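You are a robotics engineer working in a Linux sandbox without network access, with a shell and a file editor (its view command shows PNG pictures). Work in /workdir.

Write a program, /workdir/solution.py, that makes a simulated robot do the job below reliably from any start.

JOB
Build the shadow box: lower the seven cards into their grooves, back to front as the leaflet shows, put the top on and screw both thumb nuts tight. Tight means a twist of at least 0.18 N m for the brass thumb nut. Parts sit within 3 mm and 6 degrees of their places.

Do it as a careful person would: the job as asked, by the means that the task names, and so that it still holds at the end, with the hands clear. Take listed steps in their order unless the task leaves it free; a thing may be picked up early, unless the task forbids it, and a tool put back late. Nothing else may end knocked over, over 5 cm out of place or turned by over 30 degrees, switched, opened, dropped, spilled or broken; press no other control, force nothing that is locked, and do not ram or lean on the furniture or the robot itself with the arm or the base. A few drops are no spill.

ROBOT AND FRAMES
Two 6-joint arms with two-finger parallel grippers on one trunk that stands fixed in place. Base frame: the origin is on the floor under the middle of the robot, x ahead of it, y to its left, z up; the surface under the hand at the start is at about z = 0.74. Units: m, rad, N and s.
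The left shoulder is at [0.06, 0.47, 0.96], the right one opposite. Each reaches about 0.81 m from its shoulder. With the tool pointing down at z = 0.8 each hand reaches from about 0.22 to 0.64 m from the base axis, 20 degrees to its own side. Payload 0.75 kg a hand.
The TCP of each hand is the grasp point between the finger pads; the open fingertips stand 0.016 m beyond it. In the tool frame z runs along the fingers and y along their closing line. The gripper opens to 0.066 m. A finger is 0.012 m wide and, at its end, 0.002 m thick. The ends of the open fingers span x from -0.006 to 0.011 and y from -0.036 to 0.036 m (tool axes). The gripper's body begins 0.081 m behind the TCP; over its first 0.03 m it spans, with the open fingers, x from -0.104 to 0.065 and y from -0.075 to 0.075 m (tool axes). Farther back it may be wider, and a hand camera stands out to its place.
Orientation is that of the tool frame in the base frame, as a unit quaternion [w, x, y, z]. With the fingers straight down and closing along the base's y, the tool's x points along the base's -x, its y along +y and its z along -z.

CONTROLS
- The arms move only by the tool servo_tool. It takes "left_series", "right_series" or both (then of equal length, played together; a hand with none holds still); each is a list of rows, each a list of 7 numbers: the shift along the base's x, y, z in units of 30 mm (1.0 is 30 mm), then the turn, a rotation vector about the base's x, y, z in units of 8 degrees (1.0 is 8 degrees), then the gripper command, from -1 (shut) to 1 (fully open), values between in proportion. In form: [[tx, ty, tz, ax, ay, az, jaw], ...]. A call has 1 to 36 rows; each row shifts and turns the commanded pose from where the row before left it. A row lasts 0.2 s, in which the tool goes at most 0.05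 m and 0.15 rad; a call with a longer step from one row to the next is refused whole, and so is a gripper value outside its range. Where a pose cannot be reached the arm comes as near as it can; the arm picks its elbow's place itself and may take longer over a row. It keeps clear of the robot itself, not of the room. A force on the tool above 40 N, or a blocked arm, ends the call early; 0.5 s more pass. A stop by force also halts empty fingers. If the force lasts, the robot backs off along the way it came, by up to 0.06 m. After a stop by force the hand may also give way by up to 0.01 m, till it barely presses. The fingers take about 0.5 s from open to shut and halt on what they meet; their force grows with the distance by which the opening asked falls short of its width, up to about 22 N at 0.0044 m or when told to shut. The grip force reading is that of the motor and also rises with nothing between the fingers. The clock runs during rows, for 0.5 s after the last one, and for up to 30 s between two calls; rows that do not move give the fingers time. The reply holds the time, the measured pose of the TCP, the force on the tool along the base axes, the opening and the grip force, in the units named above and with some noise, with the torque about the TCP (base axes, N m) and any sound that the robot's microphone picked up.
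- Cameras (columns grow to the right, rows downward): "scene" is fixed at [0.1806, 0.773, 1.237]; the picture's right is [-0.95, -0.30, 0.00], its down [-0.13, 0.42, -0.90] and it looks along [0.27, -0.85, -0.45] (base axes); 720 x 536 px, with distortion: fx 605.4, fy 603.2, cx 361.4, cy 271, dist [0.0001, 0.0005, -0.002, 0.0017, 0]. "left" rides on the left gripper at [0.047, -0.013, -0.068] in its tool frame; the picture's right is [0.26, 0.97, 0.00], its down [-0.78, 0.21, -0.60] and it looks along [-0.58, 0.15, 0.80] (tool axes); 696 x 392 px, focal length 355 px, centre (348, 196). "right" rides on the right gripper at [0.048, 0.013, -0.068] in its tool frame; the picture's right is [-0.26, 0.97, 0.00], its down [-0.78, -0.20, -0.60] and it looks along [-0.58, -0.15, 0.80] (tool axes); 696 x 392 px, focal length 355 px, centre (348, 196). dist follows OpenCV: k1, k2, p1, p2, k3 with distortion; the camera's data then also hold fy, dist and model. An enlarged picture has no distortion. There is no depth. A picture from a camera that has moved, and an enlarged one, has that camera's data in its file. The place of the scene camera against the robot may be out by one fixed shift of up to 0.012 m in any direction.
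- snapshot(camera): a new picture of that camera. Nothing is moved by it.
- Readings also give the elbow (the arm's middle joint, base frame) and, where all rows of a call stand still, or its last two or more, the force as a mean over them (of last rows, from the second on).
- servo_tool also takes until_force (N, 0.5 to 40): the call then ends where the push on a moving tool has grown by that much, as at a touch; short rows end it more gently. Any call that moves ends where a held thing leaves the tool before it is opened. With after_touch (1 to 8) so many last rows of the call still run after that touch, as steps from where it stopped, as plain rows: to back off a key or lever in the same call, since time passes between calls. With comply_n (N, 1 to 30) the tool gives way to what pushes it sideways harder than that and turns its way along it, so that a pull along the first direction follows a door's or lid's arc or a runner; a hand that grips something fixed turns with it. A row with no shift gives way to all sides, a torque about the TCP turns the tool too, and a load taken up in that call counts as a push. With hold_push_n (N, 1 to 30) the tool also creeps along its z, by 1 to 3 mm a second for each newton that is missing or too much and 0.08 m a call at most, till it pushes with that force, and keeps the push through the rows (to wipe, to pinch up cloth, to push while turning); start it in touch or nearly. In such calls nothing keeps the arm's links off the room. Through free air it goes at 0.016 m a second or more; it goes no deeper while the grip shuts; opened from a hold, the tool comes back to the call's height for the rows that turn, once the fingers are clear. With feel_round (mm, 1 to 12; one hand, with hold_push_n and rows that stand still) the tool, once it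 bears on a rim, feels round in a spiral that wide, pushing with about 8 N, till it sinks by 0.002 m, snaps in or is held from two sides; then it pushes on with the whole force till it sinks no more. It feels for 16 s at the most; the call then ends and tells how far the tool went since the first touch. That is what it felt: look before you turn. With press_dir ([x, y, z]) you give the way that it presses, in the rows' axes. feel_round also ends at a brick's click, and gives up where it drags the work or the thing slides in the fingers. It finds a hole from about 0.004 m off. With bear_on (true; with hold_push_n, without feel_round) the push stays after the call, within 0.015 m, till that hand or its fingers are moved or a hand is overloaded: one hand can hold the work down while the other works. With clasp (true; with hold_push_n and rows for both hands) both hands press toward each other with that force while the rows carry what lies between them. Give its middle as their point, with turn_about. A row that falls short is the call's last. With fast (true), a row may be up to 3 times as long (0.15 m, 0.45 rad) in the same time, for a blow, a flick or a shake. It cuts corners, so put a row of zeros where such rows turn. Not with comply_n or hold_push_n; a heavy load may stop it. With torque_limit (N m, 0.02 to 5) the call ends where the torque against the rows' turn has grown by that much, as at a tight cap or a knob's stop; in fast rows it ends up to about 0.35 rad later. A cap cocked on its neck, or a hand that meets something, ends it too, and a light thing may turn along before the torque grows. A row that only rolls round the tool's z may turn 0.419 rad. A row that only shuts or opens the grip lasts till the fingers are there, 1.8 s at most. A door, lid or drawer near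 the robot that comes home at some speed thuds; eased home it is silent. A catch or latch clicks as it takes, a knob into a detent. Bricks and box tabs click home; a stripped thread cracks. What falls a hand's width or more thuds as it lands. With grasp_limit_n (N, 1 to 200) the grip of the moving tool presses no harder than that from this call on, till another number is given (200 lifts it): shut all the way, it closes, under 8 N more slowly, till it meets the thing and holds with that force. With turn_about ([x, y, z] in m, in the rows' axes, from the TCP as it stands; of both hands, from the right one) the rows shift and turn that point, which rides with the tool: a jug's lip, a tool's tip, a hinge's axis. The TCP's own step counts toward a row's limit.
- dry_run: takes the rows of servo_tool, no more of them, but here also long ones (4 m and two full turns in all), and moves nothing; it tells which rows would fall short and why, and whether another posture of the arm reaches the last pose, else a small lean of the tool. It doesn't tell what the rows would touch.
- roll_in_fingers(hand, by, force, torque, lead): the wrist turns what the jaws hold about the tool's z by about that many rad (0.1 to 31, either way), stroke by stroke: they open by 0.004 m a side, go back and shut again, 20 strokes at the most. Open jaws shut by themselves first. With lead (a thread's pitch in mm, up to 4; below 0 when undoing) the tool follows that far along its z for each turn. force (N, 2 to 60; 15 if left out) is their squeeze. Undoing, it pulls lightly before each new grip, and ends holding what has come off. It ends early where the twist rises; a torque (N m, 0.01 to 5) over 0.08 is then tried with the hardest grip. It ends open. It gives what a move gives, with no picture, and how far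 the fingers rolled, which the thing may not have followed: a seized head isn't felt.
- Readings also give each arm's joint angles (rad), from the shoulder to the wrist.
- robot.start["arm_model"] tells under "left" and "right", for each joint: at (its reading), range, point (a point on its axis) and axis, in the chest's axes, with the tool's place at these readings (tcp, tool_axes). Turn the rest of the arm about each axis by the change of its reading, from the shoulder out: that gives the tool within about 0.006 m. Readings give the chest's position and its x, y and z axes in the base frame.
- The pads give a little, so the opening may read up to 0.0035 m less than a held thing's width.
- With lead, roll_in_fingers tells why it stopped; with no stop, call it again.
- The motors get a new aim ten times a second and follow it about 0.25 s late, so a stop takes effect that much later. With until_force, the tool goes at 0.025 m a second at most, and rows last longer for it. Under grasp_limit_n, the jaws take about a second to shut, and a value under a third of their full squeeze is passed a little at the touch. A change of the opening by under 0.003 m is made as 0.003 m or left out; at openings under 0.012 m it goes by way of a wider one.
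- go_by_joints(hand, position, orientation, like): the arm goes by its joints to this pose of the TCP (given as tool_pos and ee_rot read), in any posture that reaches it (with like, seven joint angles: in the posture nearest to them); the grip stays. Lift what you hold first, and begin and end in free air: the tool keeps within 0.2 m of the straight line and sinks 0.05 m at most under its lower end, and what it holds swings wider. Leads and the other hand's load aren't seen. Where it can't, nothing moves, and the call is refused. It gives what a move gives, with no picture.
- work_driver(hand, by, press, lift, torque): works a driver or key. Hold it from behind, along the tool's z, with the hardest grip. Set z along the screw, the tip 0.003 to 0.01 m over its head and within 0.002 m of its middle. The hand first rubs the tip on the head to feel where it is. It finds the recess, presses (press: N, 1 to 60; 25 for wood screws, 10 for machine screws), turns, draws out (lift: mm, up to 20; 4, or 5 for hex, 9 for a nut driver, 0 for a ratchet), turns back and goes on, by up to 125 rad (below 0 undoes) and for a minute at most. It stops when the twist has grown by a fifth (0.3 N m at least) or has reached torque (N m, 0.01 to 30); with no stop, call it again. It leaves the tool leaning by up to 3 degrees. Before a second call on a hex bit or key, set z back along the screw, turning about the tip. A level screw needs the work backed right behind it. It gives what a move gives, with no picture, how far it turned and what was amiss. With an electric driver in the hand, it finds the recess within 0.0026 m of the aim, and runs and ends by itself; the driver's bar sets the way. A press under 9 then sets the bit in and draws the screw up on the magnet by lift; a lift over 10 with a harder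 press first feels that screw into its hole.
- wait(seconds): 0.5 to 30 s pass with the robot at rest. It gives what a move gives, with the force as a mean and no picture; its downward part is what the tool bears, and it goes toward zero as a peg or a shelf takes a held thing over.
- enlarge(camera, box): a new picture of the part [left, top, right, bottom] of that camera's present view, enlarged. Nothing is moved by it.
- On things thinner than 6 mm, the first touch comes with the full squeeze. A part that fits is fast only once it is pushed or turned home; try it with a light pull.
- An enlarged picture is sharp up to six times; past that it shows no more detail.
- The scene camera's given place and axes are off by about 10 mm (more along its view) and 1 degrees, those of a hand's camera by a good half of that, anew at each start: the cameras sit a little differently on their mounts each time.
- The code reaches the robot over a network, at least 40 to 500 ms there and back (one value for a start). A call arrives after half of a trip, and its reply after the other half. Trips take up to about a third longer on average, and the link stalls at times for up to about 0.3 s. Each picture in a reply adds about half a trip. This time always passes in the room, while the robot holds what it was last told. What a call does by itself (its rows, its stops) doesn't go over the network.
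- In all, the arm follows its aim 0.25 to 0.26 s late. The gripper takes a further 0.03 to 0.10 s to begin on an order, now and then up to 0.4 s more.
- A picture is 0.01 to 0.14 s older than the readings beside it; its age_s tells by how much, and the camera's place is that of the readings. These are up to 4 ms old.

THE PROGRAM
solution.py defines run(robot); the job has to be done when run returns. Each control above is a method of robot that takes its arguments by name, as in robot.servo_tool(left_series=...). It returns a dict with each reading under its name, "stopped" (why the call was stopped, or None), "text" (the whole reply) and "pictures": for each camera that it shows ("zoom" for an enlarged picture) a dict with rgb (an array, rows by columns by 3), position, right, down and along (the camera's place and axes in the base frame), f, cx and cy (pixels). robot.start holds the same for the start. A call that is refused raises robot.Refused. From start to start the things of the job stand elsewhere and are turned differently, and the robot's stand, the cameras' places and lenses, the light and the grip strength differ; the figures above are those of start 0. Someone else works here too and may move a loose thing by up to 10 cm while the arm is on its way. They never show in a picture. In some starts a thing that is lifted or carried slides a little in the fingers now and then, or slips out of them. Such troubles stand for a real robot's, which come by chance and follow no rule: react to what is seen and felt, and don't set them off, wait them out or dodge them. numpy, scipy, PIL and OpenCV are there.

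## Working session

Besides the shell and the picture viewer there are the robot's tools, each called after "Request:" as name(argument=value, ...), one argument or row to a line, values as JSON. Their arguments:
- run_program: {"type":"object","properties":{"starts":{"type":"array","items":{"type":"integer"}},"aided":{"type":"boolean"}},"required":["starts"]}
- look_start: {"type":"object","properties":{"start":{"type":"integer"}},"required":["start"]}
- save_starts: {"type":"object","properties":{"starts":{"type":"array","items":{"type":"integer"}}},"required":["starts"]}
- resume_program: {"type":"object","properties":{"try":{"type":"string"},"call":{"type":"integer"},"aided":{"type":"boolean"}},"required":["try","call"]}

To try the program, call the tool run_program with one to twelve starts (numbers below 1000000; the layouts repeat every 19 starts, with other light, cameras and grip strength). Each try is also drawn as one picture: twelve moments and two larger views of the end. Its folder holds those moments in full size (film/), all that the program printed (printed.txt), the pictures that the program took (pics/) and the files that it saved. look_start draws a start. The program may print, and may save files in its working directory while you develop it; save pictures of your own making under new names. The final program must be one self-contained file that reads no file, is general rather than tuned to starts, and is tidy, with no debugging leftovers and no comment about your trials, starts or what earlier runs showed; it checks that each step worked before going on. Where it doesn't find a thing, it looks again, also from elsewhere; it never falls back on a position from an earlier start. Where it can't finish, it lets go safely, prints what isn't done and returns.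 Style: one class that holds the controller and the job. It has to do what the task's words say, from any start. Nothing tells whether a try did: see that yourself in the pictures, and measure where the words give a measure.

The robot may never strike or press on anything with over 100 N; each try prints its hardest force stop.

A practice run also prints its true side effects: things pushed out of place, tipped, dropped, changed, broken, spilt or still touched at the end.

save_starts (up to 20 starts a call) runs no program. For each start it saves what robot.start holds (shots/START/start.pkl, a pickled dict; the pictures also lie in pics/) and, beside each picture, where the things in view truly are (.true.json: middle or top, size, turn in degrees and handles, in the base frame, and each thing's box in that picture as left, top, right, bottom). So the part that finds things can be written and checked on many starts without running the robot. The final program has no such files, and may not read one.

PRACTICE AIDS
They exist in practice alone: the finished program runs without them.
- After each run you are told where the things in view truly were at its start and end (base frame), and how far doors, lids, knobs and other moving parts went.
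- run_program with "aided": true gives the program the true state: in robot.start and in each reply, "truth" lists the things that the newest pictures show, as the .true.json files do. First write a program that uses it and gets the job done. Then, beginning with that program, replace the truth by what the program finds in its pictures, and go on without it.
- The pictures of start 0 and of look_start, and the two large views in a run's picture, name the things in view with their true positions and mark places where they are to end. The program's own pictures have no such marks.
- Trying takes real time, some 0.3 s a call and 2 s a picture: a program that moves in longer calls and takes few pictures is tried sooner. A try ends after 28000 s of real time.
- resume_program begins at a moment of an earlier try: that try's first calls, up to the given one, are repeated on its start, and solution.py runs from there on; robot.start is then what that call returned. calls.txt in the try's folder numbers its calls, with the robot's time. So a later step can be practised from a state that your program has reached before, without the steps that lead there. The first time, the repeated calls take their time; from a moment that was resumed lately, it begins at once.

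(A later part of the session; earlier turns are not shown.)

```bash
cd /workdir && cat src/e_robot.py src/f_find.py
```

```text
class ShadowBox:
    """The controller of both arms and the job."""

    def __init__(self, robot):
        self.robot = robot
        self.state = robot.start
        self.arms, self.mounts = {}, {}
        chest = pose(self.state["chest position"], Rotation.from_matrix(np.transpose(self.state["chest axes"])).as_matrix())
        for hand in SIDE:
            given = self.state["arm_model"][hand]
            axes = Rotation.from_matrix(np.transpose(given["tool_axes"])).as_matrix()
            self.arms[hand] = dict(zero=np.array(given["at"])[JOINTS], tool=chest @ pose(given["tcp"], axes),
                                   axes=unit(np.array(given["axis"])[JOINTS]) @ chest[:3, :3].T,
                                   points=apply(chest, np.array(given["point"])[JOINTS]))
            self.mounts[hand] = inv(self.reading(hand)) @ self.stated_camera(self.state["pictures"][hand])
        self.lenses, self.eyes, self.whites = self.state["pictures"], dict(self.mounts), {}
        self.offsets = {hand: np.zeros(6) for hand in SIDE}
        self.slack = {hand: np.zeros(6) for hand in SIDE}
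        self.jaws = {hand: OPEN for hand in SIDE}
        self.spindles = {hand: self.reading(hand)[:3, 2] for hand in SIDE}
        self.floor = 0.745
        self.frame, self.home, self.rim = None, None, None
        self.solids, self.shape = frame_solids(), FRAME
        self.places, self.taken, self.vacated = {}, {}, []
        self.again = False

    # The arms

    def call(self, name, **arguments):
        try:
            reply = getattr(self.robot, name)(**arguments)
        except self.robot.Refused as refusal:
            raise Trouble(f"the robot refuses: {refusal}") from refusal
        if "left_tool_pos" in reply:
            self.state = reply
        return reply

    def reading(self, hand):
        w, x, y, z = self.state[hand + "_ee_rot"]
        return pose(self.state[hand + "_tool_pos"], Rotation.from_quat([x, y, z, w]).as_matrix())

    def angles(self, hand):
        """The joint readings, sharpened by the tool's reading."""
        return inverse(self.arms[hand], self.reading(hand), np.array(self.state[hand + "_joint angles"])[JOINTS])

    def tool(self, hand):
        """Where the tool truly is."""
        return forward(self.arms[hand], self.angles(hand) + self.offsets[hand])[0]

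    def stretch(self, hand, T):
        """The distance from the shoulder to the wrist with the tool at T."""
        arm = self.arms[hand]
        return norm(apply(T @ inv(arm["tool"]), arm["points"][4]) - arm["points"][1])

    def is_awkward(self, hand, T):
        """Whether T is out of reach, hangs the gripper's body lower than the fingers, or would make the wrist flip."""
        yaw, *lean = tool_angles(T) / DEG
        if self.stretch(hand, T) > REACH + 0.008 or norm(lean) > 47 or not -150 < SIDE[hand] * yaw < 125:
            return True
        *_, swing, bend, _ = inverse(self.arms[hand], T, self.angles(hand))
        return abs(swing) > 2.2 or not 0.3 < bend < 2.1

    def play(self, hand, steps, **options):
        """Send steps of shift and turn. Returns why the arm was stopped, if it was."""
        jaw = 2 * self.jaws[hand] / OPEN - 1
        rows = [[*(step[:3] / 0.03).tolist(), *(step[3:] / (8 * DEG)).tolist(), jaw] for step in steps]
        for step in steps:
            self.spindles[hand] = rotmat(step[3:]) @ self.spindles[hand]
        for first in range(0, len(rows), 36):
            stopped = self.call("servo_tool", **{hand + "_series": rows[first:first + 36]}, **options)["stopped"]
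            if stopped:
                return stopped
        return None

    def move(self, hand, *goals, pace=0.03, jaw=None, pressing=False):
        """Go straight through the goals; each joint's friction is overcome by leading it.

        What a pressing move falls short by is taken back at the start of the next one.
        """
        arm, offsets = self.arms[hand], self.offsets[hand]
        if jaw is not None:
            self.jaws[hand] = jaw
        path = [self.tool(hand)]
        for goal in goals:
            path += between(path[-1], goal, pace)
        angles, lead = self.angles(hand), 0.0
        aims = [angles + self.slack[hand]]
        for T in path[1:] + path[-1:]:
            before, angles = angles, inverse(arm, T, angles + offsets) - offsets
            stiction = np.array([2.5, 7 + 31 * self.stretch(hand, T), 6, 2, 4, 2.5]) / 1000
            lead = np.clip(lead + np.clip(20 * (angles - before), -stiction, stiction), -stiction, stiction)
            aims.append(angles + lead)
        aims = [forward(arm, aim)[0] for aim in aims + [angles]]
        steps = [np.r_[b[:3, 3] - a[:3, 3], rotvec(b[:3, :3] @ a[:3, :3].T)] for a, b in zip(aims, aims[1:])]
        stopped = self.play(hand, steps)
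        self.slack[hand] = (angles - self.angles(hand)) * (pressing and not stopped)
        if hand in self.taken and self.is_empty(hand):
            raise Trouble("it has slipped out of the fingers")
        if stopped:
            raise Trouble(stopped)

    def miss(self, hand, goal):
        """How far the tool is from the goal: the distance, and the angle."""
        error = untwist(inv(goal) @ self.tool(hand))
        return norm(error[:3]), norm(error[3:])

    def settle(self, hand, goal, within=1.2 * MM, tries=4):
        for _ in range(tries):
            distance, angle = self.miss(hand, goal)
            if distance < within and angle < 8 * within:
                break
            way = unit((goal - self.tool(hand))[:3, 3])
            self.move(hand, goal, pace=0.015)
            if distance > 0.009 and (goal - self.tool(hand))[:3, 3] @ way > max(0.7 * distance, 0.009):
                raise Trouble("something is in the hand's way")

    def reachable(self, hand, T):
        """T, drawn in toward the shoulder as far as needed."""
        inward = unit((self.arms[hand]["points"][1] - T[:3, 3]) * [1, 1, 0])
        while self.stretch(hand, T) > REACH and T[0, 3] > 0.1:
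            T = pose(2 * MM * inward) @ T
        return T

    def rise(self, hand, by, pace=0.02):
        self.move(hand, self.reachable(hand, shift(z=by) @ self.tool(hand)), pace=pace)

    def travel(self, hand, goal, clear=0.17):
        """Go to the goal by way of a height at which the hand clears everything on the tray."""
        way = [shift(z=self.floor + clear - T[2, 3]) @ T for T in (self.tool(hand), goal) if T[2, 3] < self.floor + clear]
        self.move(hand, *[self.reachable(hand, T) for T in way + [goal]])

    def carry(self, hand, goal):
        """Lift what the hand has taken to the goal's height, and go there."""
        self.rise(hand, 0.025, pace=0.012)
        self.rise(hand, goal[2, 3] - self.tool(hand)[2, 3], pace=0.03)
        self.move(hand, goal)

    def line_up(self, hand, goal, points, within):
        """Go to the goal till those points of the tool's frame are within that much of their places, in x and y."""
        for _ in range(7):
            self.move(hand, goal, pace=0.012)
            off = np.abs(apply(self.tool(hand) - goal, points))[:, :2]
            self.note("off", off.ravel() / MM)
            if (off < within).all():
                break
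        if off.max() > 8 * MM:
            raise Trouble("the arm cannot line it up")

    def park(self, hand, y):
        self.travel(hand, tool_pose([0.3, y, 1.0], 0))

    def grip(self, hand, opening, **options):
        self.jaws[hand] = opening
        self.play(hand, np.zeros((1, 6)), **options)
        return self.state[hand + "_opening"]

    def is_empty(self, hand):
        return self.state[hand + "_opening"] < 0.4 * MM

    def grasp(self, hand, grip, opening, width):
        """Come down to the grip's pose with that opening, and shut the jaws on a thing of that width."""
        self.move(hand, shift(z=0.02) @ grip, jaw=opening)
        self.settle(hand, shift(z=0.02) @ grip, 2.5 * MM)
        self.move(hand, grip, pace=0.012)
        self.settle(hand, grip, 1.5 * MM)
        if abs(self.grip(hand, 0) + 1.5 * MM - width) > 4 * MM or self.is_empty(hand):
            raise Trouble("the fingers missed it")
        self.taken[hand] = self.tool(hand)
        self.note("grip", self.state[hand + "_opening"], self.state[hand + "_finger_force"])

    def release(self, hand, opening):
        self.grip(hand, opening)
        self.taken.pop(hand, None)
        self.rise(hand, 0.05)
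        self.jaws[hand] = OPEN

    # The cameras

    @staticmethod
    def stated_camera(picture):
        axes = np.transpose([picture[key] for key in ("right", "down", "along")])
        return pose(picture["position"], Rotation.from_matrix(axes).as_matrix())

    def viewpoint(self, hand, target, azimuth, dip, distance):
        """The tool pose from which the hand's camera looks at the target."""
        eye = self.mounts[hand]
        along = np.array([np.cos(azimuth) * np.cos(dip), np.sin(azimuth) * np.cos(dip), -np.sin(dip)])
        across = np.array([-np.sin(azimuth), np.cos(azimuth), 0])
        own_along = eye[:3, 2]
        own_across = unit(np.array([0, 1, 0]) - own_along * own_along[1])
        own_axes = [own_along, own_across, np.cross(own_along, own_across)]
        axes = np.transpose([along, across, np.cross(along, across)]) @ own_axes
        return pose(target - distance * along - axes @ eye[:3, 3], axes)

    def look(self, hand, target=None, zoom=1):
        """A picture by the hand's camera, enlarged round the target if one is given."""
        if target is None:
            given = self.call("snapshot", camera=hand)["pictures"][hand]
            turned = np.eye(4)
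        else:
            whole = self.lenses[hand]
            size = np.array(whole["rgb"].shape[1::-1])
            half = size / zoom / 2
            middle = project(whole, apply(inv(self.tool(hand) @ self.eyes[hand]), target))
            middle = np.clip(middle, half, size - half)
            box = [int(v) for v in np.round(np.r_[middle - half, middle + half])]
            given = self.call("enlarge", camera=hand, box=box)["pictures"]["zoom"]
            turned = pose(axes=(inv(self.reading(hand) @ self.mounts[hand]) @ self.stated_camera(given))[:3, :3])
        pic = {key: given[key] for key in ("rgb", "f", "cx", "cy")}
        pic.update(hand=hand, angles=self.angles(hand), opening=self.state[hand + "_opening"], turned=turned)
        return self.develop(pic)

    def develop(self, pic):
        hand = pic["hand"]
        fingers = finger_model(pic["opening"], whole=True)
        pic["clear"] = ~silhouette(pic, fingers, inv(self.eyes[hand] @ pic["turned"]), 3)
        pic["tone"] = soften(pic["rgb"])
        if hand not in self.whites:
            colours = pic["tone"][pic["clear"]]
            bright = colours.max(1)
            grey = (bright > 0.6 * np.percentile(bright, 90)) & (np.ptp(colours, axis=1) < 0.2 * bright)
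            self.whites[hand] = np.median(colours[grey] if grey.sum() > 100 else colours, axis=0)
        pic["white"] = self.whites[hand]
        return pic

    def camera(self, pic):
        hand = pic["hand"]
        return forward(self.arms[hand], pic["angles"] + self.offsets[hand])[0] @ self.eyes[hand] @ pic["turned"]

    def view(self, hand, target, azimuth, dip, distance, zoom=1):
        """Go and look at the target; the azimuth counts toward the side of the other hand, which makes room."""
        goal = self.viewpoint(hand, target, -SIDE[hand] * azimuth * DEG, dip * DEG, distance)
        if SIDE[hand] * apply(goal - self.tool(OTHER[hand]), PALM)[1] < 0.2:
            self.park(OTHER[hand], goal[1, 3] - SIDE[hand] * 0.28)
        self.travel(hand, goal)
        return self.look(hand, target if zoom > 1 else None, zoom)
    # Finding things

    def find_eye(self, pic):
        """The camera's place on its hand, from the outlines of the open fingers."""
        hand = pic["hand"]
        bright = pic["rgb"].max(2, keepdims=True).repeat(3, 2)
        whole = variant(pic, clear=np.ones_like(pic["clear"]))
        fingers, spread = finger_model(pic["opening"]), [0.01] * 3 + [0.006] * 3
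        guesses = [shift(x, y, z) @ inv(self.mounts[hand] @ pic["turned"]) for z in np.linspace(-0.016, 0.016, 9)
                   for x in np.linspace(-0.012, 0.012, 5) for y in np.linspace(-0.012, 0.012, 5)]
        T, _, _ = fit(variant(whole, tone=soften(np.clip(bright, 50, 125))), fingers, guesses, 21, spread,
                      slide=True, reaches=(10, 8, 5, 4))
        T, quality, _ = refine(variant(whole, tone=soften(bright)), fingers, T, spread, reaches=(3, 2))
        return quality, inv(pic["turned"] @ T)

    def on_plane(self, pic, pixel, height):
        """The point at that height over the tray's floor that the pixel shows."""
        camera = self.camera(pic)
        ray = camera[:3, :3] @ [pixel[0] - pic["cx"], pixel[1] - pic["cy"], pic["f"]]
        return camera[:3, 3] + ray * (self.floor + height - camera[2, 3]) / min(ray[2], -1e-6)

    def patches(self, pic, height, least):
        """Where the picture's paint lies on the table in patches of at least that area, largest first."""
        joined = cv2.morphologyEx(np.uint8(pic["paint"] > 0.5), cv2.MORPH_CLOSE, np.ones((5, 5)))
        _, _, stats, middles = cv2.connectedComponentsWithStats(joined)
        found = []
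        for area, pixel in zip(stats[1:, cv2.CC_STAT_AREA], middles[1:]):
            if area > 20:
                point = self.on_plane(pic, pixel, height)
                area *= (norm(point - self.camera(pic)[:3, 3]) / pic["f"]) ** 2
                if area > least and 0.15 < point[0] < 0.78 and abs(point[1]) < 0.65:
                    found.append((area, point - [0, 0, height]))
        return [point for _, point in sorted(found, key=lambda item: -item[0])[:4]]

    def fit_standing(self, pic, shape, guesses, within, spread, blockers=()):
        """Fit a thing that stands at the guesses' height, up to within from them. Returns its pose and the quality."""
        camera = self.camera(pic)
        back = inv(camera)
        middle = (shape["a"].max(0) + shape["a"].min(0)) / 2
        for radius in (within, 0.006):
            radius *= pic["f"] / norm(apply(back @ guesses[0], middle))
            T, quality, _ = fit(pic, shape, [back @ guess for guess in guesses], min(radius, 150), spread, blockers)
            if T is None:
                return None, 0
            found = camera @ T
            height = guesses[0][2, 3] + middle[2] - self.floor
            guesses = [level(self.on_plane(pic, project(pic, apply(T, middle)), height) - middle, yaw_of(found))]
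        return found, quality * self.share_in_view(pic, shape, T)

    @staticmethod
    def share_in_view(pic, shape, T):
        wide = variant(pic, cx=pic["cx"] + 500, cy=pic["cy"] + 500, clear=np.pad(np.ones_like(pic["clear"]), 500, "edge"))
        return len(edge_points(pic, shape, T, 6, False)[0]) / max(len(edge_points(wide, shape, T, 6, False)[0]), 1)

    def spot_frame(self, pic):
        """The frame's pose in the camera's frame and the quality, with nothing known of its place."""
        best = (None, 0)
        for point in self.patches(painted(pic, "oak"), 0.05, 0.005):
            guesses = []
            for yaw in np.arange(-30, 31, 10) * DEG:
                T = inv(self.camera(pic)) @ level(point, yaw)
                middle = apply(T, [0, 0, 0.05])
                guesses += [pose(middle * farther, rotmat(unit(middle) * roll * DEG)) @ T
                            for roll in (-4, 0, 4) for farther in np.linspace(-0.12, 0.12, 7)]
            T, quality, _ = fit(pic, self.shape, guesses, 0.08 * pic["f"], ROUGH)
            if quality > best[1] and self.share_in_view(pic, self.shape, T) > 0.6:
                best = (T, quality)
        return best

    def sight_frame(self, pic, blockers=()):
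        """The frame's pose in the camera's frame and the quality, sought ever wider round where it was last seen."""
        expected = inv(self.camera(pic)) @ self.frame
        middle, steps = apply(expected, [0, 0, 0.05]), sorted(np.linspace(-0.1, 0.1, 7), key=abs)
        misjudged = [pose(middle * 0.6 * step, rotmat(unit(middle) * roll * DEG)) @ expected
                     for step in steps for roll in (-3, 0, 3)]
        moved = [[expected @ level([x, y, 0], yaw * DEG) for y in steps for yaw in range(-30, 31, 5)] for x in steps]
        best = (None, 0)
        for guesses, radius in [([expected], 0.03), (misjudged, 0.08)] + [(row, 0.07) for row in moved]:
            T, quality, _ = fit(pic, self.shape, guesses, radius * pic["f"], ROUGH, blockers)
            if quality > best[1] and self.share_in_view(pic, self.shape, T) > 0.3:
                best = refine(pic, self.shape, T, ROUGH, blockers)[:2]
            if best[1] > 0.6:
                break
        return best

    def holders(self):
        return [self.places[colour] for colour in CARDS if colour in self.places]

    def spot(self, pic, part, on_box=False):
        """The pose and the quality of the best match for a loose part in the picture, on the table or on the box."""
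        back, under = inv(self.camera(pic)), np.array([0, 0, NUT_SEAT * on_box])
        if not on_box:
            pic = variant(pic, clear=pic["clear"] & ~silhouette(pic, BULK, back @ self.frame))
        if part in CARDS:
            pic = painted(pic, part)
            spread = [0.01, 0.01, 0.002, 0.005, 0.02, 0.05]
            found = [self.fit_standing(pic, CARD, [level(point, yaw) for yaw in np.arange(-84, 85, 6) * DEG], 0.05, spread)
                     for point in self.patches(pic, 0.04, 0.0005)]
        elif part == "nut":
            brass, spread = painted(pic, "brass"), [0.01, 0.01, 0.001, 0.003, 0.003, 0.01]
            points = [point + under for point in self.patches(brass, under[2] + 0.01, 0.0001)]
            points += [point + [0, 0, HOLDER_HEIGHT] for point in self.patches(brass, HOLDER_HEIGHT + 0.01, 0.0001)
                       if any((np.abs(apply(inv(holder), point)[:2]) < [0.013, 0.04]).all() for holder in self.holders())]
            found = [self.fit_standing(pic, NUT, [level(point, 0)], 0.01, spread) for point in points]
            for point in points:
                guesses = [back @ pose(point) @ lie for lie in FALLEN]
                T, quality, _ = fit(pic, NUT, guesses, 0.02 * pic["f"], [0.002] * 3 + [0.05] * 3, slide=True, likeliest=50)
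                if quality:
                    found.append((inv(back) @ T, 0.9 * quality * self.share_in_view(pic, NUT, T)))
            found = [(T, quality * painted_share(brass, NUT, back @ T)) for T, quality in found
                     if quality and norm((apply(self.frame, STUDS) - apply(T, NUT_MIDDLE))[:, :2], axis=1).min() > 0.012]
        else:
            oak, found = painted(pic, "oak"), []
            for point in self.patches(oak, under[2] + 0.015, 0.002):
                guesses = [back @ level(point + under + [0, 0, 0.009], yaw) for yaw in np.arange(0, 180, 6) * DEG]
                T, quality, _ = fit(pic, TOP, guesses, 0.12 * pic["f"], ROUGH, reaches=(12, 8, 5, 3, 2))
                if quality:
                    found.append((inv(back) @ T, quality * self.share_in_view(pic, TOP, T) * painted_share(oak, TOP, T)))
        found = [(T, quality) for T, quality in found if quality and not (on_box and norm((T - self.frame)[:2, 3]) > 0.09)]
        return max(found, key=lambda item: item[1], default=(None, 0))

    def examine_nut(self, hand, nut):
        """The nut's pose and the quality from an enlarged picture, which shows at which of its ends the collar is."""
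        pic = self.look(hand, apply(nut, NUT_MIDDLE), 4)
        nut, quality = self.spot(pic, "nut", on_box=nut[2, 3] > self.floor + 0.07)
        self.note("examine", quality, None if nut is None else nut[:3, 2])

        def evidence(place):
            T, share, _ = refine(pic, NUT, inv(self.camera(pic)) @ place, [0.003] * 3 + [0.03] * 3, reaches=(5, 3, 2))
            self.note("evidence", share, (share - 0.25) * len(edge_points(pic, NUT, T, 6)[0]))
            return (share - 0.25) * len(edge_points(pic, NUT, T, 6)[0])

        return (max(nut, nut @ OVERTURNED, key=evidence), quality) if quality else (None, 0)

    def nearer_hand(self, point):
        return "left" if point[1] > self.frame[1, 3] else "right"

    def find(self, part):
        """Look for a loose part: on the box if it may have fallen there, where it was last seen, then all over."""
        views = [(apply(self.frame, [0, 0, NUT_SEAT]), 0)] if self.again and part not in CARDS else []
        views += [(self.places[part][:3, 3], 0)] if part in self.places else []
        views += [(self.home[:3, 3] + [x, side * y, 0], azimuth) for x, y, azimuth in LOOKOUTS for side in (1, -1)]
        for target, azimuth in views:
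            for _ in range(2):
                pic = self.view(self.nearer_hand(target), target + [0, 0, 0.03], azimuth, 60, 0.31)
                T, quality = self.spot(pic, part, on_box=target[2] > self.floor + 0.07)
                self.note("find", part, quality, None if T is None else untwist(T) * [1e3, 1e3, 1e3, 57, 57, 57])
                if part == "nut" and quality > 0.15:
                    T, quality = self.examine_nut(pic["hand"], T)
                if quality < 0.25:
                    break
                if quality > (0.55 if part == "top" else 0.45) and norm((T[:3, 3] - target)[:2]) < 0.05:
                    self.places[part] = T
                    return T
                target = T[:3, 3]
        raise Trouble("it is nowhere to be seen")

    def calibrate(self, sightings, eyes):
        """Fit the joint offsets, the cameras' places and the frame's pose to the sightings. Returns each one's miss."""
        corners = np.array([[x, y, z] for x in (-0.039, 0.039) for y in (-0.074, 0.074) for z in (0, WALL_TOP)])
        first = self.camera(sightings[0][0]) @ sightings[0][1]
        start = np.r_[first[:2, 3], self.floor, yaw_of(first), np.zeros(24)]
        spread = np.r_[1, 1, 0.005, 1, ([0.012, 0.007, 0.012, 0.035, 0.035, 0.045] + [0.0005] * 3 + [0.003] * 3) * 2]

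        def adopt(values):
            self.frame, self.floor = level(values[:3], values[3]), values[2]
            for hand, own in zip(SIDE, values[4:].reshape(2, 12)):
                self.offsets[hand], self.eyes[hand] = own[:6], eyes[hand] @ twist(own[6:])

        def misses(values):
            adopt(values)
            apart = [(project(pic, apply(inv(self.camera(pic)) @ self.frame, corners))
                      - project(pic, apply(T, corners))) / pic["f"] for pic, T in sightings]
            return np.r_[np.ravel(apart) / 0.002, (values - start) / spread]

        result = least_squares(misses, start, x_scale=0.01, loss="soft_l1")
        adopt(result.x)
        return norm(result.fun[:-len(start)].reshape(len(sightings), -1), axis=1) / 4

    def seek_frame(self):
        """Look from place to place till the frame shows. Returns the pictures that show it, each with its pose there."""
        for x, y in ((0.47, -0.02), (0.53, 0.08), (0.53, -0.12), (0.38, 0.08), (0.38, -0.12)):
            pics = [self.view(hand, np.array([x, y, 0.77]), 30, 50, 0.38) for hand in SIDE]
            spotted = [(pic, *self.spot_frame(pic)) for pic in pics]
            self.note("frame", [round(quality, 2) for _, _, quality in spotted])
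            sightings = [(pic, T) for pic, T, quality in spotted if quality > 0.5]
            for pic, T in sightings:
                self.frame = self.camera(pic) @ T
                return sightings
        raise Trouble("the frame is nowhere to be seen")

    def survey(self):
        """Look over the table, find the frame and calibrate the arms on it."""
        pics = []
        for hand, side in SIDE.items():
            for azimuth in (0, 25, -25):
                pic = self.view(hand, np.array([0.47, side * 0.26 - 0.02, 0.77]), azimuth, 55, 0.38)
                quality, eye = self.find_eye(pic)
                self.note("eye", hand, quality)
                if quality > 0.75:
                    break
            else:
                raise Trouble(f"the {hand} camera does not show its fingers")
            self.eyes[hand] = eye
            pics.append(self.develop(pic))
        sightings, eyes = self.seek_frame(), dict(self.eyes)
        self.calibrate(sightings, eyes)
        for hand in SIDE:
            for azimuth, dip in ((10, 40), (65, 30), (35, 35), (25, 55), (50, 45)):
                pic = self.view(hand, apply(self.frame, [0, 0, 0.055]), azimuth, dip, 0.28, 1.3)
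                T, quality = self.sight_frame(pic)
                self.note("frame", quality)
                if quality > 0.5:
                    sightings.append((pic, T))
                if sum(seen["hand"] == hand for seen, _ in sightings) == 3:
                    break
        misses = self.calibrate(sightings, eyes)
        self.note("misses", misses)
        if misses.max() > 0.7 and len(sightings) > 5:
            del sightings[misses.argmax()]
            misses = self.calibrate(sightings, eyes)
        self.note("calibrated", misses, self.frame[:3, 3] / MM, yaw_of(self.frame) / DEG)
        if len(misses) < 5 or misses.max() > 1.2:
            raise Trouble("the pictures of the frame do not agree")
        self.home = self.frame
        self.rim = self.find_rim(pics + [pic for pic, _ in sightings])
        nearer = [self.view(hand, apply(self.frame, [0.01, side * 0.19, 0.05]), 8, 52, 0.33) for hand, side in SIDE.items()]
        for part in CARDS + ["top", "nut"]:
            for pic in nearer + pics:
                T, quality = self.spot(pic, part)
                if quality > (0.55 if part == "top" else 0.45):
                    self.places[part] = T
                    self.note(part, quality, T[:3, 3] / MM, rotvec(T[:3, :3]) / DEG)
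                    break

    def find_rim(self, pics):
        """The x at which the tray's free floor ends in front of the frame."""
        xs = self.frame[0, 3] - np.arange(0.056, 0.25, 0.004)
        points = np.stack(np.broadcast_arrays(xs[:, None], self.frame[1, 3] + np.linspace(-0.09, 0.09, 19), self.floor), 2)
        free = np.zeros(points.shape[:2], bool)
        for pic in pics:
            pixels = project(pic, apply(inv(self.camera(pic)), points))
            free |= sample(np.pad(painted(pic, "tray")["paint"], 1), pixels + 1) > 0.5
        return xs[np.argmin(np.r_[free.mean(1)[:-1] > 0.85, False])]

    def note(self, *words):
        pass
```

```bash
cd /workdir && cat src/g_frame.py src/h_cards.py src/i_top.py
```

```text
    # The frame

    @staticmethod
    def pinch(hand, point, yaw, lean):
        """The tool pose that closes along the x axis of that yaw on the point, leaning toward its own side."""
        axes = rotmat([0, 0, yaw]) @ tool_pose((0, 0, 0), SIDE[hand] * 90 * DEG, (-SIDE[hand] * lean, 0))[:3, :3]
        return pose(point - axes @ FINGERTIP, axes)

    def least_lean(self, hand, points, yaw):
        for lean in np.arange(24, 47, 2) * DEG:
            if all(self.stretch(hand, self.pinch(hand, point, yaw, lean)) < REACH for point in points):
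                break
        return lean

    def join(self, solids):
        """Make a part that is in its place a part of the frame's model."""
        self.solids += solids
        self.shape = model(self.solids)

    def watch(self, hand):
        """Bring the hand to where it sees the frame and what is held over it."""
        target = apply(self.frame, [0, 0, 0.118])
        goal = self.reachable(hand, self.viewpoint(hand, target, -SIDE[hand] * 58 * DEG, 28 * DEG, 0.28))
        distance, angle = self.miss(hand, goal)
        if distance > 0.025 or angle > 0.07:
            self.travel(hand, goal)

    def see_with_frame(self, hand, blockers=()):
        """A picture by the other hand, in which the frame is measured anew."""
        self.watch(OTHER[hand])
        pic = self.look(OTHER[hand], apply(self.frame, [0, 0, 0.128]), 1.2)
        back = inv(self.camera(pic))
        fingers = finger_model(self.state[hand + "_opening"], whole=True)
        pic["clear"] = pic["clear"] & ~silhouette(pic, fingers, back @ self.tool(hand), 3)
        T, quality = self.sight_frame(pic, [(shape, back @ place) for shape, place in blockers])
        self.note("frame", quality, None if T is None else untwist(inv(self.frame) @ inv(back) @ T) * [1e3, 1e3, 1e3, 57, 57, 57])
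        if quality < 0.4:
            raise Trouble("the frame is not in sight")
        self.frame = inv(back) @ T
        return pic

    def stud_stretch(self, place):
        """How far the arms must stretch to stand upright over the studs of a frame at that place."""
        return max(self.stretch(hand, tool_pose(apply(place, [0, side * STUD_Y, 0.12]), 0)) for hand, side in SIDE.items())

    def working_place(self):
        """The nearest free place on the tray at which both hands reach their studs from straight above."""
        x, y, _ = self.frame[:3, 3]
        ends = np.array([place[1, 3] for place in self.holders()]) - y
        room = [min([0.03, *(np.abs(ends[side * ends > 0]) - 0.16)]) for side in (-1, 1)]
        places = [level([to_x, to_y, self.floor], 0) for to_x in np.arange(min(self.rim + 0.062, x), x + MM, 0.004)
                  for to_y in y + np.linspace(-room[0], room[1], 13)]
        return min(places, key=lambda T: 20 * max(self.stud_stretch(T) - 0.562, 0) + norm((T - self.frame)[:2, 3]))

    def carry_frame(self, hand, grip, width, goal):
        """Take the frame with that grip, given in its own axes, and set it down at the goal."""
        self.watch(OTHER[hand])
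        for _ in range(3):
            above = shift(z=0.065) @ self.frame @ grip
            self.travel(hand, self.reachable(hand, above))
            self.see_with_frame(hand)
            if norm((self.frame @ grip - above)[:2, 3]) < 0.008:
                break
        self.grasp(hand, self.frame @ grip, 0.04, width)
        del self.taken[hand]
        start, end = self.tool(hand), goal @ grip
        self.move(hand, self.reachable(hand, shift(z=0.01) @ start), pace=0.008)
        self.move(hand, self.reachable(hand, shift(z=0.01) @ end), pace=0.015)
        self.settle(hand, self.reachable(hand, shift(z=0.006) @ end), 4 * MM, 2)
        self.move(hand, self.reachable(hand, shift(z=-0.002) @ end), pace=0.006, pressing=True)
        self.frame = self.tool(hand) @ inv(grip)
        self.release(hand, 0.04)
        self.see_with_frame(hand)
        if norm((self.frame - goal)[:2, 3]) > 0.025:
            raise Trouble("the frame has not come along")

    def draw_frame_near(self):
        """Carry the empty frame by a side wall to the working place."""
        if self.stud_stretch(self.frame) > 0.575:
            hand = "left" if self.frame[1, 3] > 0 else "right"
            axes = tool_pose((0, 0, 0), 0, (0, -28 * DEG))[:3, :3]
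            grip = pose([0, SIDE[hand] * 64.3 * MM, WALL_TOP - 0.016] - axes @ FINGERTIP, axes)
            self.carry_frame(hand, grip, 19.5 * MM, self.working_place())

    def put_box_back(self):
        """Carry the finished box by its knob to where the frame stood."""
        if norm((self.frame - self.home)[:2, 3]) > 0.03:
            hand = "left" if self.home[1, 3] > 0 else "right"
            held, _ = self.round_grip(hand, KNOB + [0, 0, WALL_TOP], self.frame, [self.home])
            self.carry_frame(hand, inv(held), 21.4 * MM, self.home)
    # The cards

    def take_card(self, hand, colour):
        """Pinch the card in its holder. Returns its pose in the tool's frame."""
        card = self.places[colour]
        top, yaw = apply(card, [0, 0, CARD_HEIGHT]), yaw_of(card)
        over_frame = apply(self.frame, [GROOVES[colour], 0, STUD_TOP + CARD_HEIGHT + 0.03])
        lean = self.least_lean(hand, [top + [0, 0, 0.02], over_frame], yaw)
        self.travel(hand, self.pinch(hand, top + [0, 0, 0.06], yaw, lean))
        self.move(hand, self.reachable(hand, self.pinch(hand, top + [0, 0, 0.04], yaw, lean)))
        guesses = [level(card[:3, 3], yaw + turn) for turn in np.arange(-12, 13, 3) * DEG]
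        pic = painted(self.look(hand), colour)
        seen, quality = self.fit_standing(pic, CARD, guesses, 0.015, [0.01, 0.01, 0.001, 0.003, 0.02, 0.05])
        self.note(colour, quality, None if seen is None else ((apply(seen, [0, 0, CARD_HEIGHT]) - top) / MM, rotvec(seen[:3, :3]) / DEG))
        if quality < 0.1:
            raise Trouble("it is not where it was seen")
        card = level(card[:3, 3], yaw_of(seen)) @ shift(-apply(inv(seen), top)[0])
        self.grasp(hand, self.pinch(hand, apply(card, [0, 0, CARD_HEIGHT - PINCH]), yaw_of(card), lean), 0.024, 2.4 * MM)
        return inv(self.tool(hand)) @ card

    def square_card(self, hand, held, square):
        """Turn the card back square in the fingers by rocking it over its low corner, beside its holder."""
        beside = shift(-0.025) @ self.taken[hand]
        corner = min(CORNERS, key=lambda point: apply(beside @ held, point)[2])
        touch = pose(apply(beside @ (square - held), corner)) @ beside
        self.travel(hand, shift(z=0.05) @ touch, 0.24)
        self.settle(hand, shift(z=0.03) @ touch, 4 * MM)
        self.move(hand, shift(z=-0.008) @ touch, shift(z=-0.008) @ beside, pace=0.008, pressing=True)

    def measure_card(self, hand, colour, held):
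        """Find the frame and the held card in the other hand's picture. Returns the card's pose in the tool's frame."""
        pic = self.see_with_frame(hand, [(CARD, self.tool(hand) @ held)])
        back = inv(self.camera(pic))
        tool, blockers = back @ self.tool(hand), [(FRAME, back @ self.frame)]
        slips = [shift(y=y) @ pivot(np.array([0, 0, CARD_HEIGHT]), [roll * DEG, 0, 0])
                 for y in np.linspace(-0.02, 0.02, 5) for roll in range(-28, 29, 4)]
        T, quality = fit_held(painted(pic, colour), CARD, tool @ held, slips, 0.05 * pic["f"], FAIR, blockers)
        self.note(colour, quality, None if T is None else untwist(shift(-GROOVES[colour]) @ inv(back @ self.frame) @ T) * [1e3, 1e3, 1e3, 57, 57, 57],
                  "moved", None if T is None else untwist(inv(tool @ held) @ T) * [1e3, 1e3, 1e3, 57, 57, 57])
        if quality < 0.5:
            raise Trouble("it is not in the fingers")
        # The picture is least sure of the distance, which the pinch tells as well.
        tip = apply(tool, FINGERTIP)
        return inv(tool) @ pose(tip * 0.5 * apply(inv(T), tip)[0] / (tip @ T[:3, 0])) @ T

    def card_is_home(self, hand, colour):
        """Whether the other hand sees the card's colour end just where its top edge belongs."""
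        seat = shift(GROOVES[colour], 0, GROOVE_FOOT)
        pic = painted(self.see_with_frame(hand, [(CARD, self.frame @ seat)]), colour)
        points = [[(0, y, CARD_HEIGHT + over * MM) for y in np.linspace(-0.04, 0.04, 17)] for over in (-5, -3, 5, 7, 9, 11)]
        share = sample(pic["paint"], project(pic, apply(inv(self.camera(pic)) @ self.frame @ seat, points)))
        self.note("seat", colour, share.mean(1))
        if share[:2].mean() - share[2:].mean() < 0.3:
            return False
        self.join([with_edges(card_solid(GROOVES[colour] / MM, GROOVE_FOOT / MM), 0)])
        return True

    def insert_card(self, colour):
        if self.again and self.card_is_home("right", colour):
            return
        if self.again or colour not in self.places:
            self.find(colour)
        hand = self.nearer_hand(self.places[colour][:3, 3])
        self.watch(OTHER[hand])
        held = square = self.take_card(hand, colour)

        def holding_at(height, aside=(0, 0)):
            return self.frame @ shift(GROOVES[colour] + aside[0], aside[1], height) @ inv(held)

        self.carry(hand, holding_at(STUD_TOP + 0.015))
        for aside in SEARCH:
            held = self.measure_card(hand, colour, held)
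            if self.is_awkward(hand, holding_at(STUD_TOP + 0.008)):
                self.square_card(hand, held, square)
                held = square
                self.carry(hand, holding_at(STUD_TOP + 0.015))
                continue
            self.settle(hand, holding_at(STUD_TOP + 0.008), 3 * MM)
            self.line_up(hand, holding_at(WALL_TOP + 0.005, aside), apply(held, CORNERS), [1.2 * MM, 2 * MM])
            self.move(hand, holding_at(WALL_TOP - 0.017, aside), pace=0.008, pressing=True)
            held = self.measure_card(hand, colour, held)
            off = apply(shift(-GROOVES[colour]) @ inv(self.frame) @ self.tool(hand) @ held, CORNERS) - CORNERS
            self.note("corners", off.ravel() / MM)
            if (np.abs(off) < [3.8 * MM, 6 * MM, WALL_TOP - 0.01]).all():
                break
            self.rise(hand, 0.04, pace=0.012)
        else:
            raise Trouble("it does not enter its groove")
        self.move(hand, holding_at(GROOVE_FOOT + PINCH + 0.004), pace=0.012, pressing=True)
        self.release(hand, 0.014)
        if not self.card_is_home(hand, colour):
            raise Trouble("it has not gone down its groove")
    # The top

    def strain(self, hand, T):
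        """How awkward it is for the arm to have its tool at T."""
        yaw, *lean = tool_angles(T)
        far = max(self.stretch(hand, T) - 0.56, 0)
        return (far / 0.02) ** 4 + ((SIDE[hand] * yaw / DEG - 20) / 80) ** 4 + (norm(lean) / DEG / 30) ** 2

    def has_room(self, T):
        """Whether a hand keeps clear of the box and the cards' holders at T, and where it looks before going there."""
        things = [(self.shape, self.frame)] + [(HOLDER, place) for place in self.holders()]
        parts = finger_model(ROUND_OPENING, whole=True), GRIPPER
        return all(gap(thing, part, inv(place) @ T @ shift(z=back)) > 2 * MM
                   for (thing, place), part, back in product(things, parts, (0, -0.045)))

    def round_grip(self, hand, point, place, goals):
        """The grip on a round part that suits its place and one of its goals best.

        Returns the part's pose in the tool's frame, and that goal.
        """
        choices = []
        for lean in range(-30, 31, 10):
            for yaw in ALL_ROUND:
                axes = rotmat([0, 0, yaw]) @ tool_pose((0, 0, 0), 0, (0, -lean * DEG))[:3, :3]
                grip = pose(point + [0, 0, 5 * MM * abs(axes[2, 0])] - axes @ FINGERTIP, axes)
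                strain, best = min((self.strain(hand, goal @ grip), k) for k, goal in enumerate(goals))
                choices.append((strain + self.strain(hand, place @ grip) + 5 * (lean < 0), grip, goals[best]))
        for _, grip, goal in sorted(choices, key=lambda choice: choice[0]):
            if not any(self.is_awkward(hand, T @ grip) for T in (place, goal)) and self.has_room(place @ grip):
                return inv(grip), goal
        raise Trouble("the hand has no room to take it")

    def measure_top(self, hand, held):
        """Find the frame and the held top in the other hand's picture. Returns the top's pose in the tool's frame."""
        pic = self.see_with_frame(hand, [(TOP, self.tool(hand) @ held)])
        tool = inv(self.camera(pic)) @ self.tool(hand)
        slips = [pivot(KNOB, np.array([x, y, z]) @ held[:3, :3] * DEG)
                 for x in (-6, 0, 6) for y in range(-24, 25, 6) for z in (-6, 0, 6)]
        T, quality = fit_held(pic, TOP, tool @ held, slips, 0.04 * pic["f"], FAIR)
        if quality < 0.5:
            raise Trouble("it is not in the fingers")
        self.note("top", quality, untwist(inv(self.frame) @ self.camera(pic) @ T) * [1e3, 1e3, 1e3, 57, 57, 57],
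                  "moved", untwist(inv(tool @ held) @ T) * [1e3, 1e3, 1e3, 57, 57, 57])
        return inv(tool) @ T

    def top_is_on(self, hand):
        """Whether the other hand sees the top lie flat on the frame."""
        seat = shift(z=WALL_TOP)
        pic = self.see_with_frame(hand, [(TOP, self.frame @ seat)])
        frame = inv(self.camera(pic)) @ self.frame
        T, quality, _ = fit(pic, TOP, [frame @ seat], 0.03 * pic["f"], FAIR)
        self.note("top on", quality, None if T is None else apply(inv(frame @ seat) @ T - np.eye(4), STUDS).ravel() / MM)
        if quality < 0.62:
            return False
        off = apply(inv(frame @ seat) @ T, STUDS) - STUDS
        if np.abs(off).max() > 3 * MM:
            return False
        self.join(top_solids(*np.clip(off.mean(0)[:2] / MM, -0.8, 0.8), WALL_TOP / MM))
        return True

    def put_top_on(self):
        if self.again and self.top_is_on("right"):
            return
        top = self.find("top")
        hand = self.nearer_hand(top[:3, 3])
        self.watch(OTHER[hand])
        ends = [self.frame @ level([0, 0, STUD_TOP], turn) for turn in (0, np.pi)]
        held, end = self.round_grip(hand, KNOB, top, ends)
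        turn = inv(ends[0]) @ end
        self.travel(hand, shift(z=0.05) @ top @ inv(held))
        pic = self.look(hand)
        back = inv(self.camera(pic))
        T, quality, _ = fit(pic, TOP, [back @ top], 0.06 * pic["f"], [0.005] * 3 + [0.03] * 3, slide=True)
        self.note("top", quality, None if T is None else untwist(inv(back @ top) @ T) * [1e3, 1e3, 1e3, 57, 57, 57])
        if quality < 0.45:
            raise Trouble("it is not where it was seen")
        top = inv(back) @ T
        self.grasp(hand, top @ inv(held), ROUND_OPENING, 21.4 * MM)
        held = inv(self.tool(hand)) @ top

        def holding_at(height, aside=(0, 0)):
            return self.frame @ shift(*aside, height) @ turn @ inv(held)

        self.carry(hand, holding_at(STUD_TOP + 0.027))
        for aside in SEARCH:
            held = self.measure_top(hand, held)
            self.move(hand, holding_at(STUD_TOP + 0.008), pace=0.012)
            held = self.measure_top(hand, held)
            self.line_up(hand, holding_at(STUD_TOP + 0.004, aside), apply(held, STUDS), 1 * MM)
            self.move(hand, holding_at(STUD_TOP - 0.012, aside), pace=0.006, pressing=True)
            held = self.measure_top(hand, held)
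            if (apply(inv(self.frame) @ self.tool(hand) @ held, STUDS)[:, 2] < STUD_TOP - 0.005).all():
                break
            self.rise(hand, 0.02, pace=0.012)
        else:
            raise Trouble("it does not go onto the studs")
        self.move(hand, holding_at(WALL_TOP), pace=0.008, pressing=True)
        self.release(hand, 0.04)
        if not self.top_is_on(hand):
            raise Trouble("it does not lie on the frame")
```

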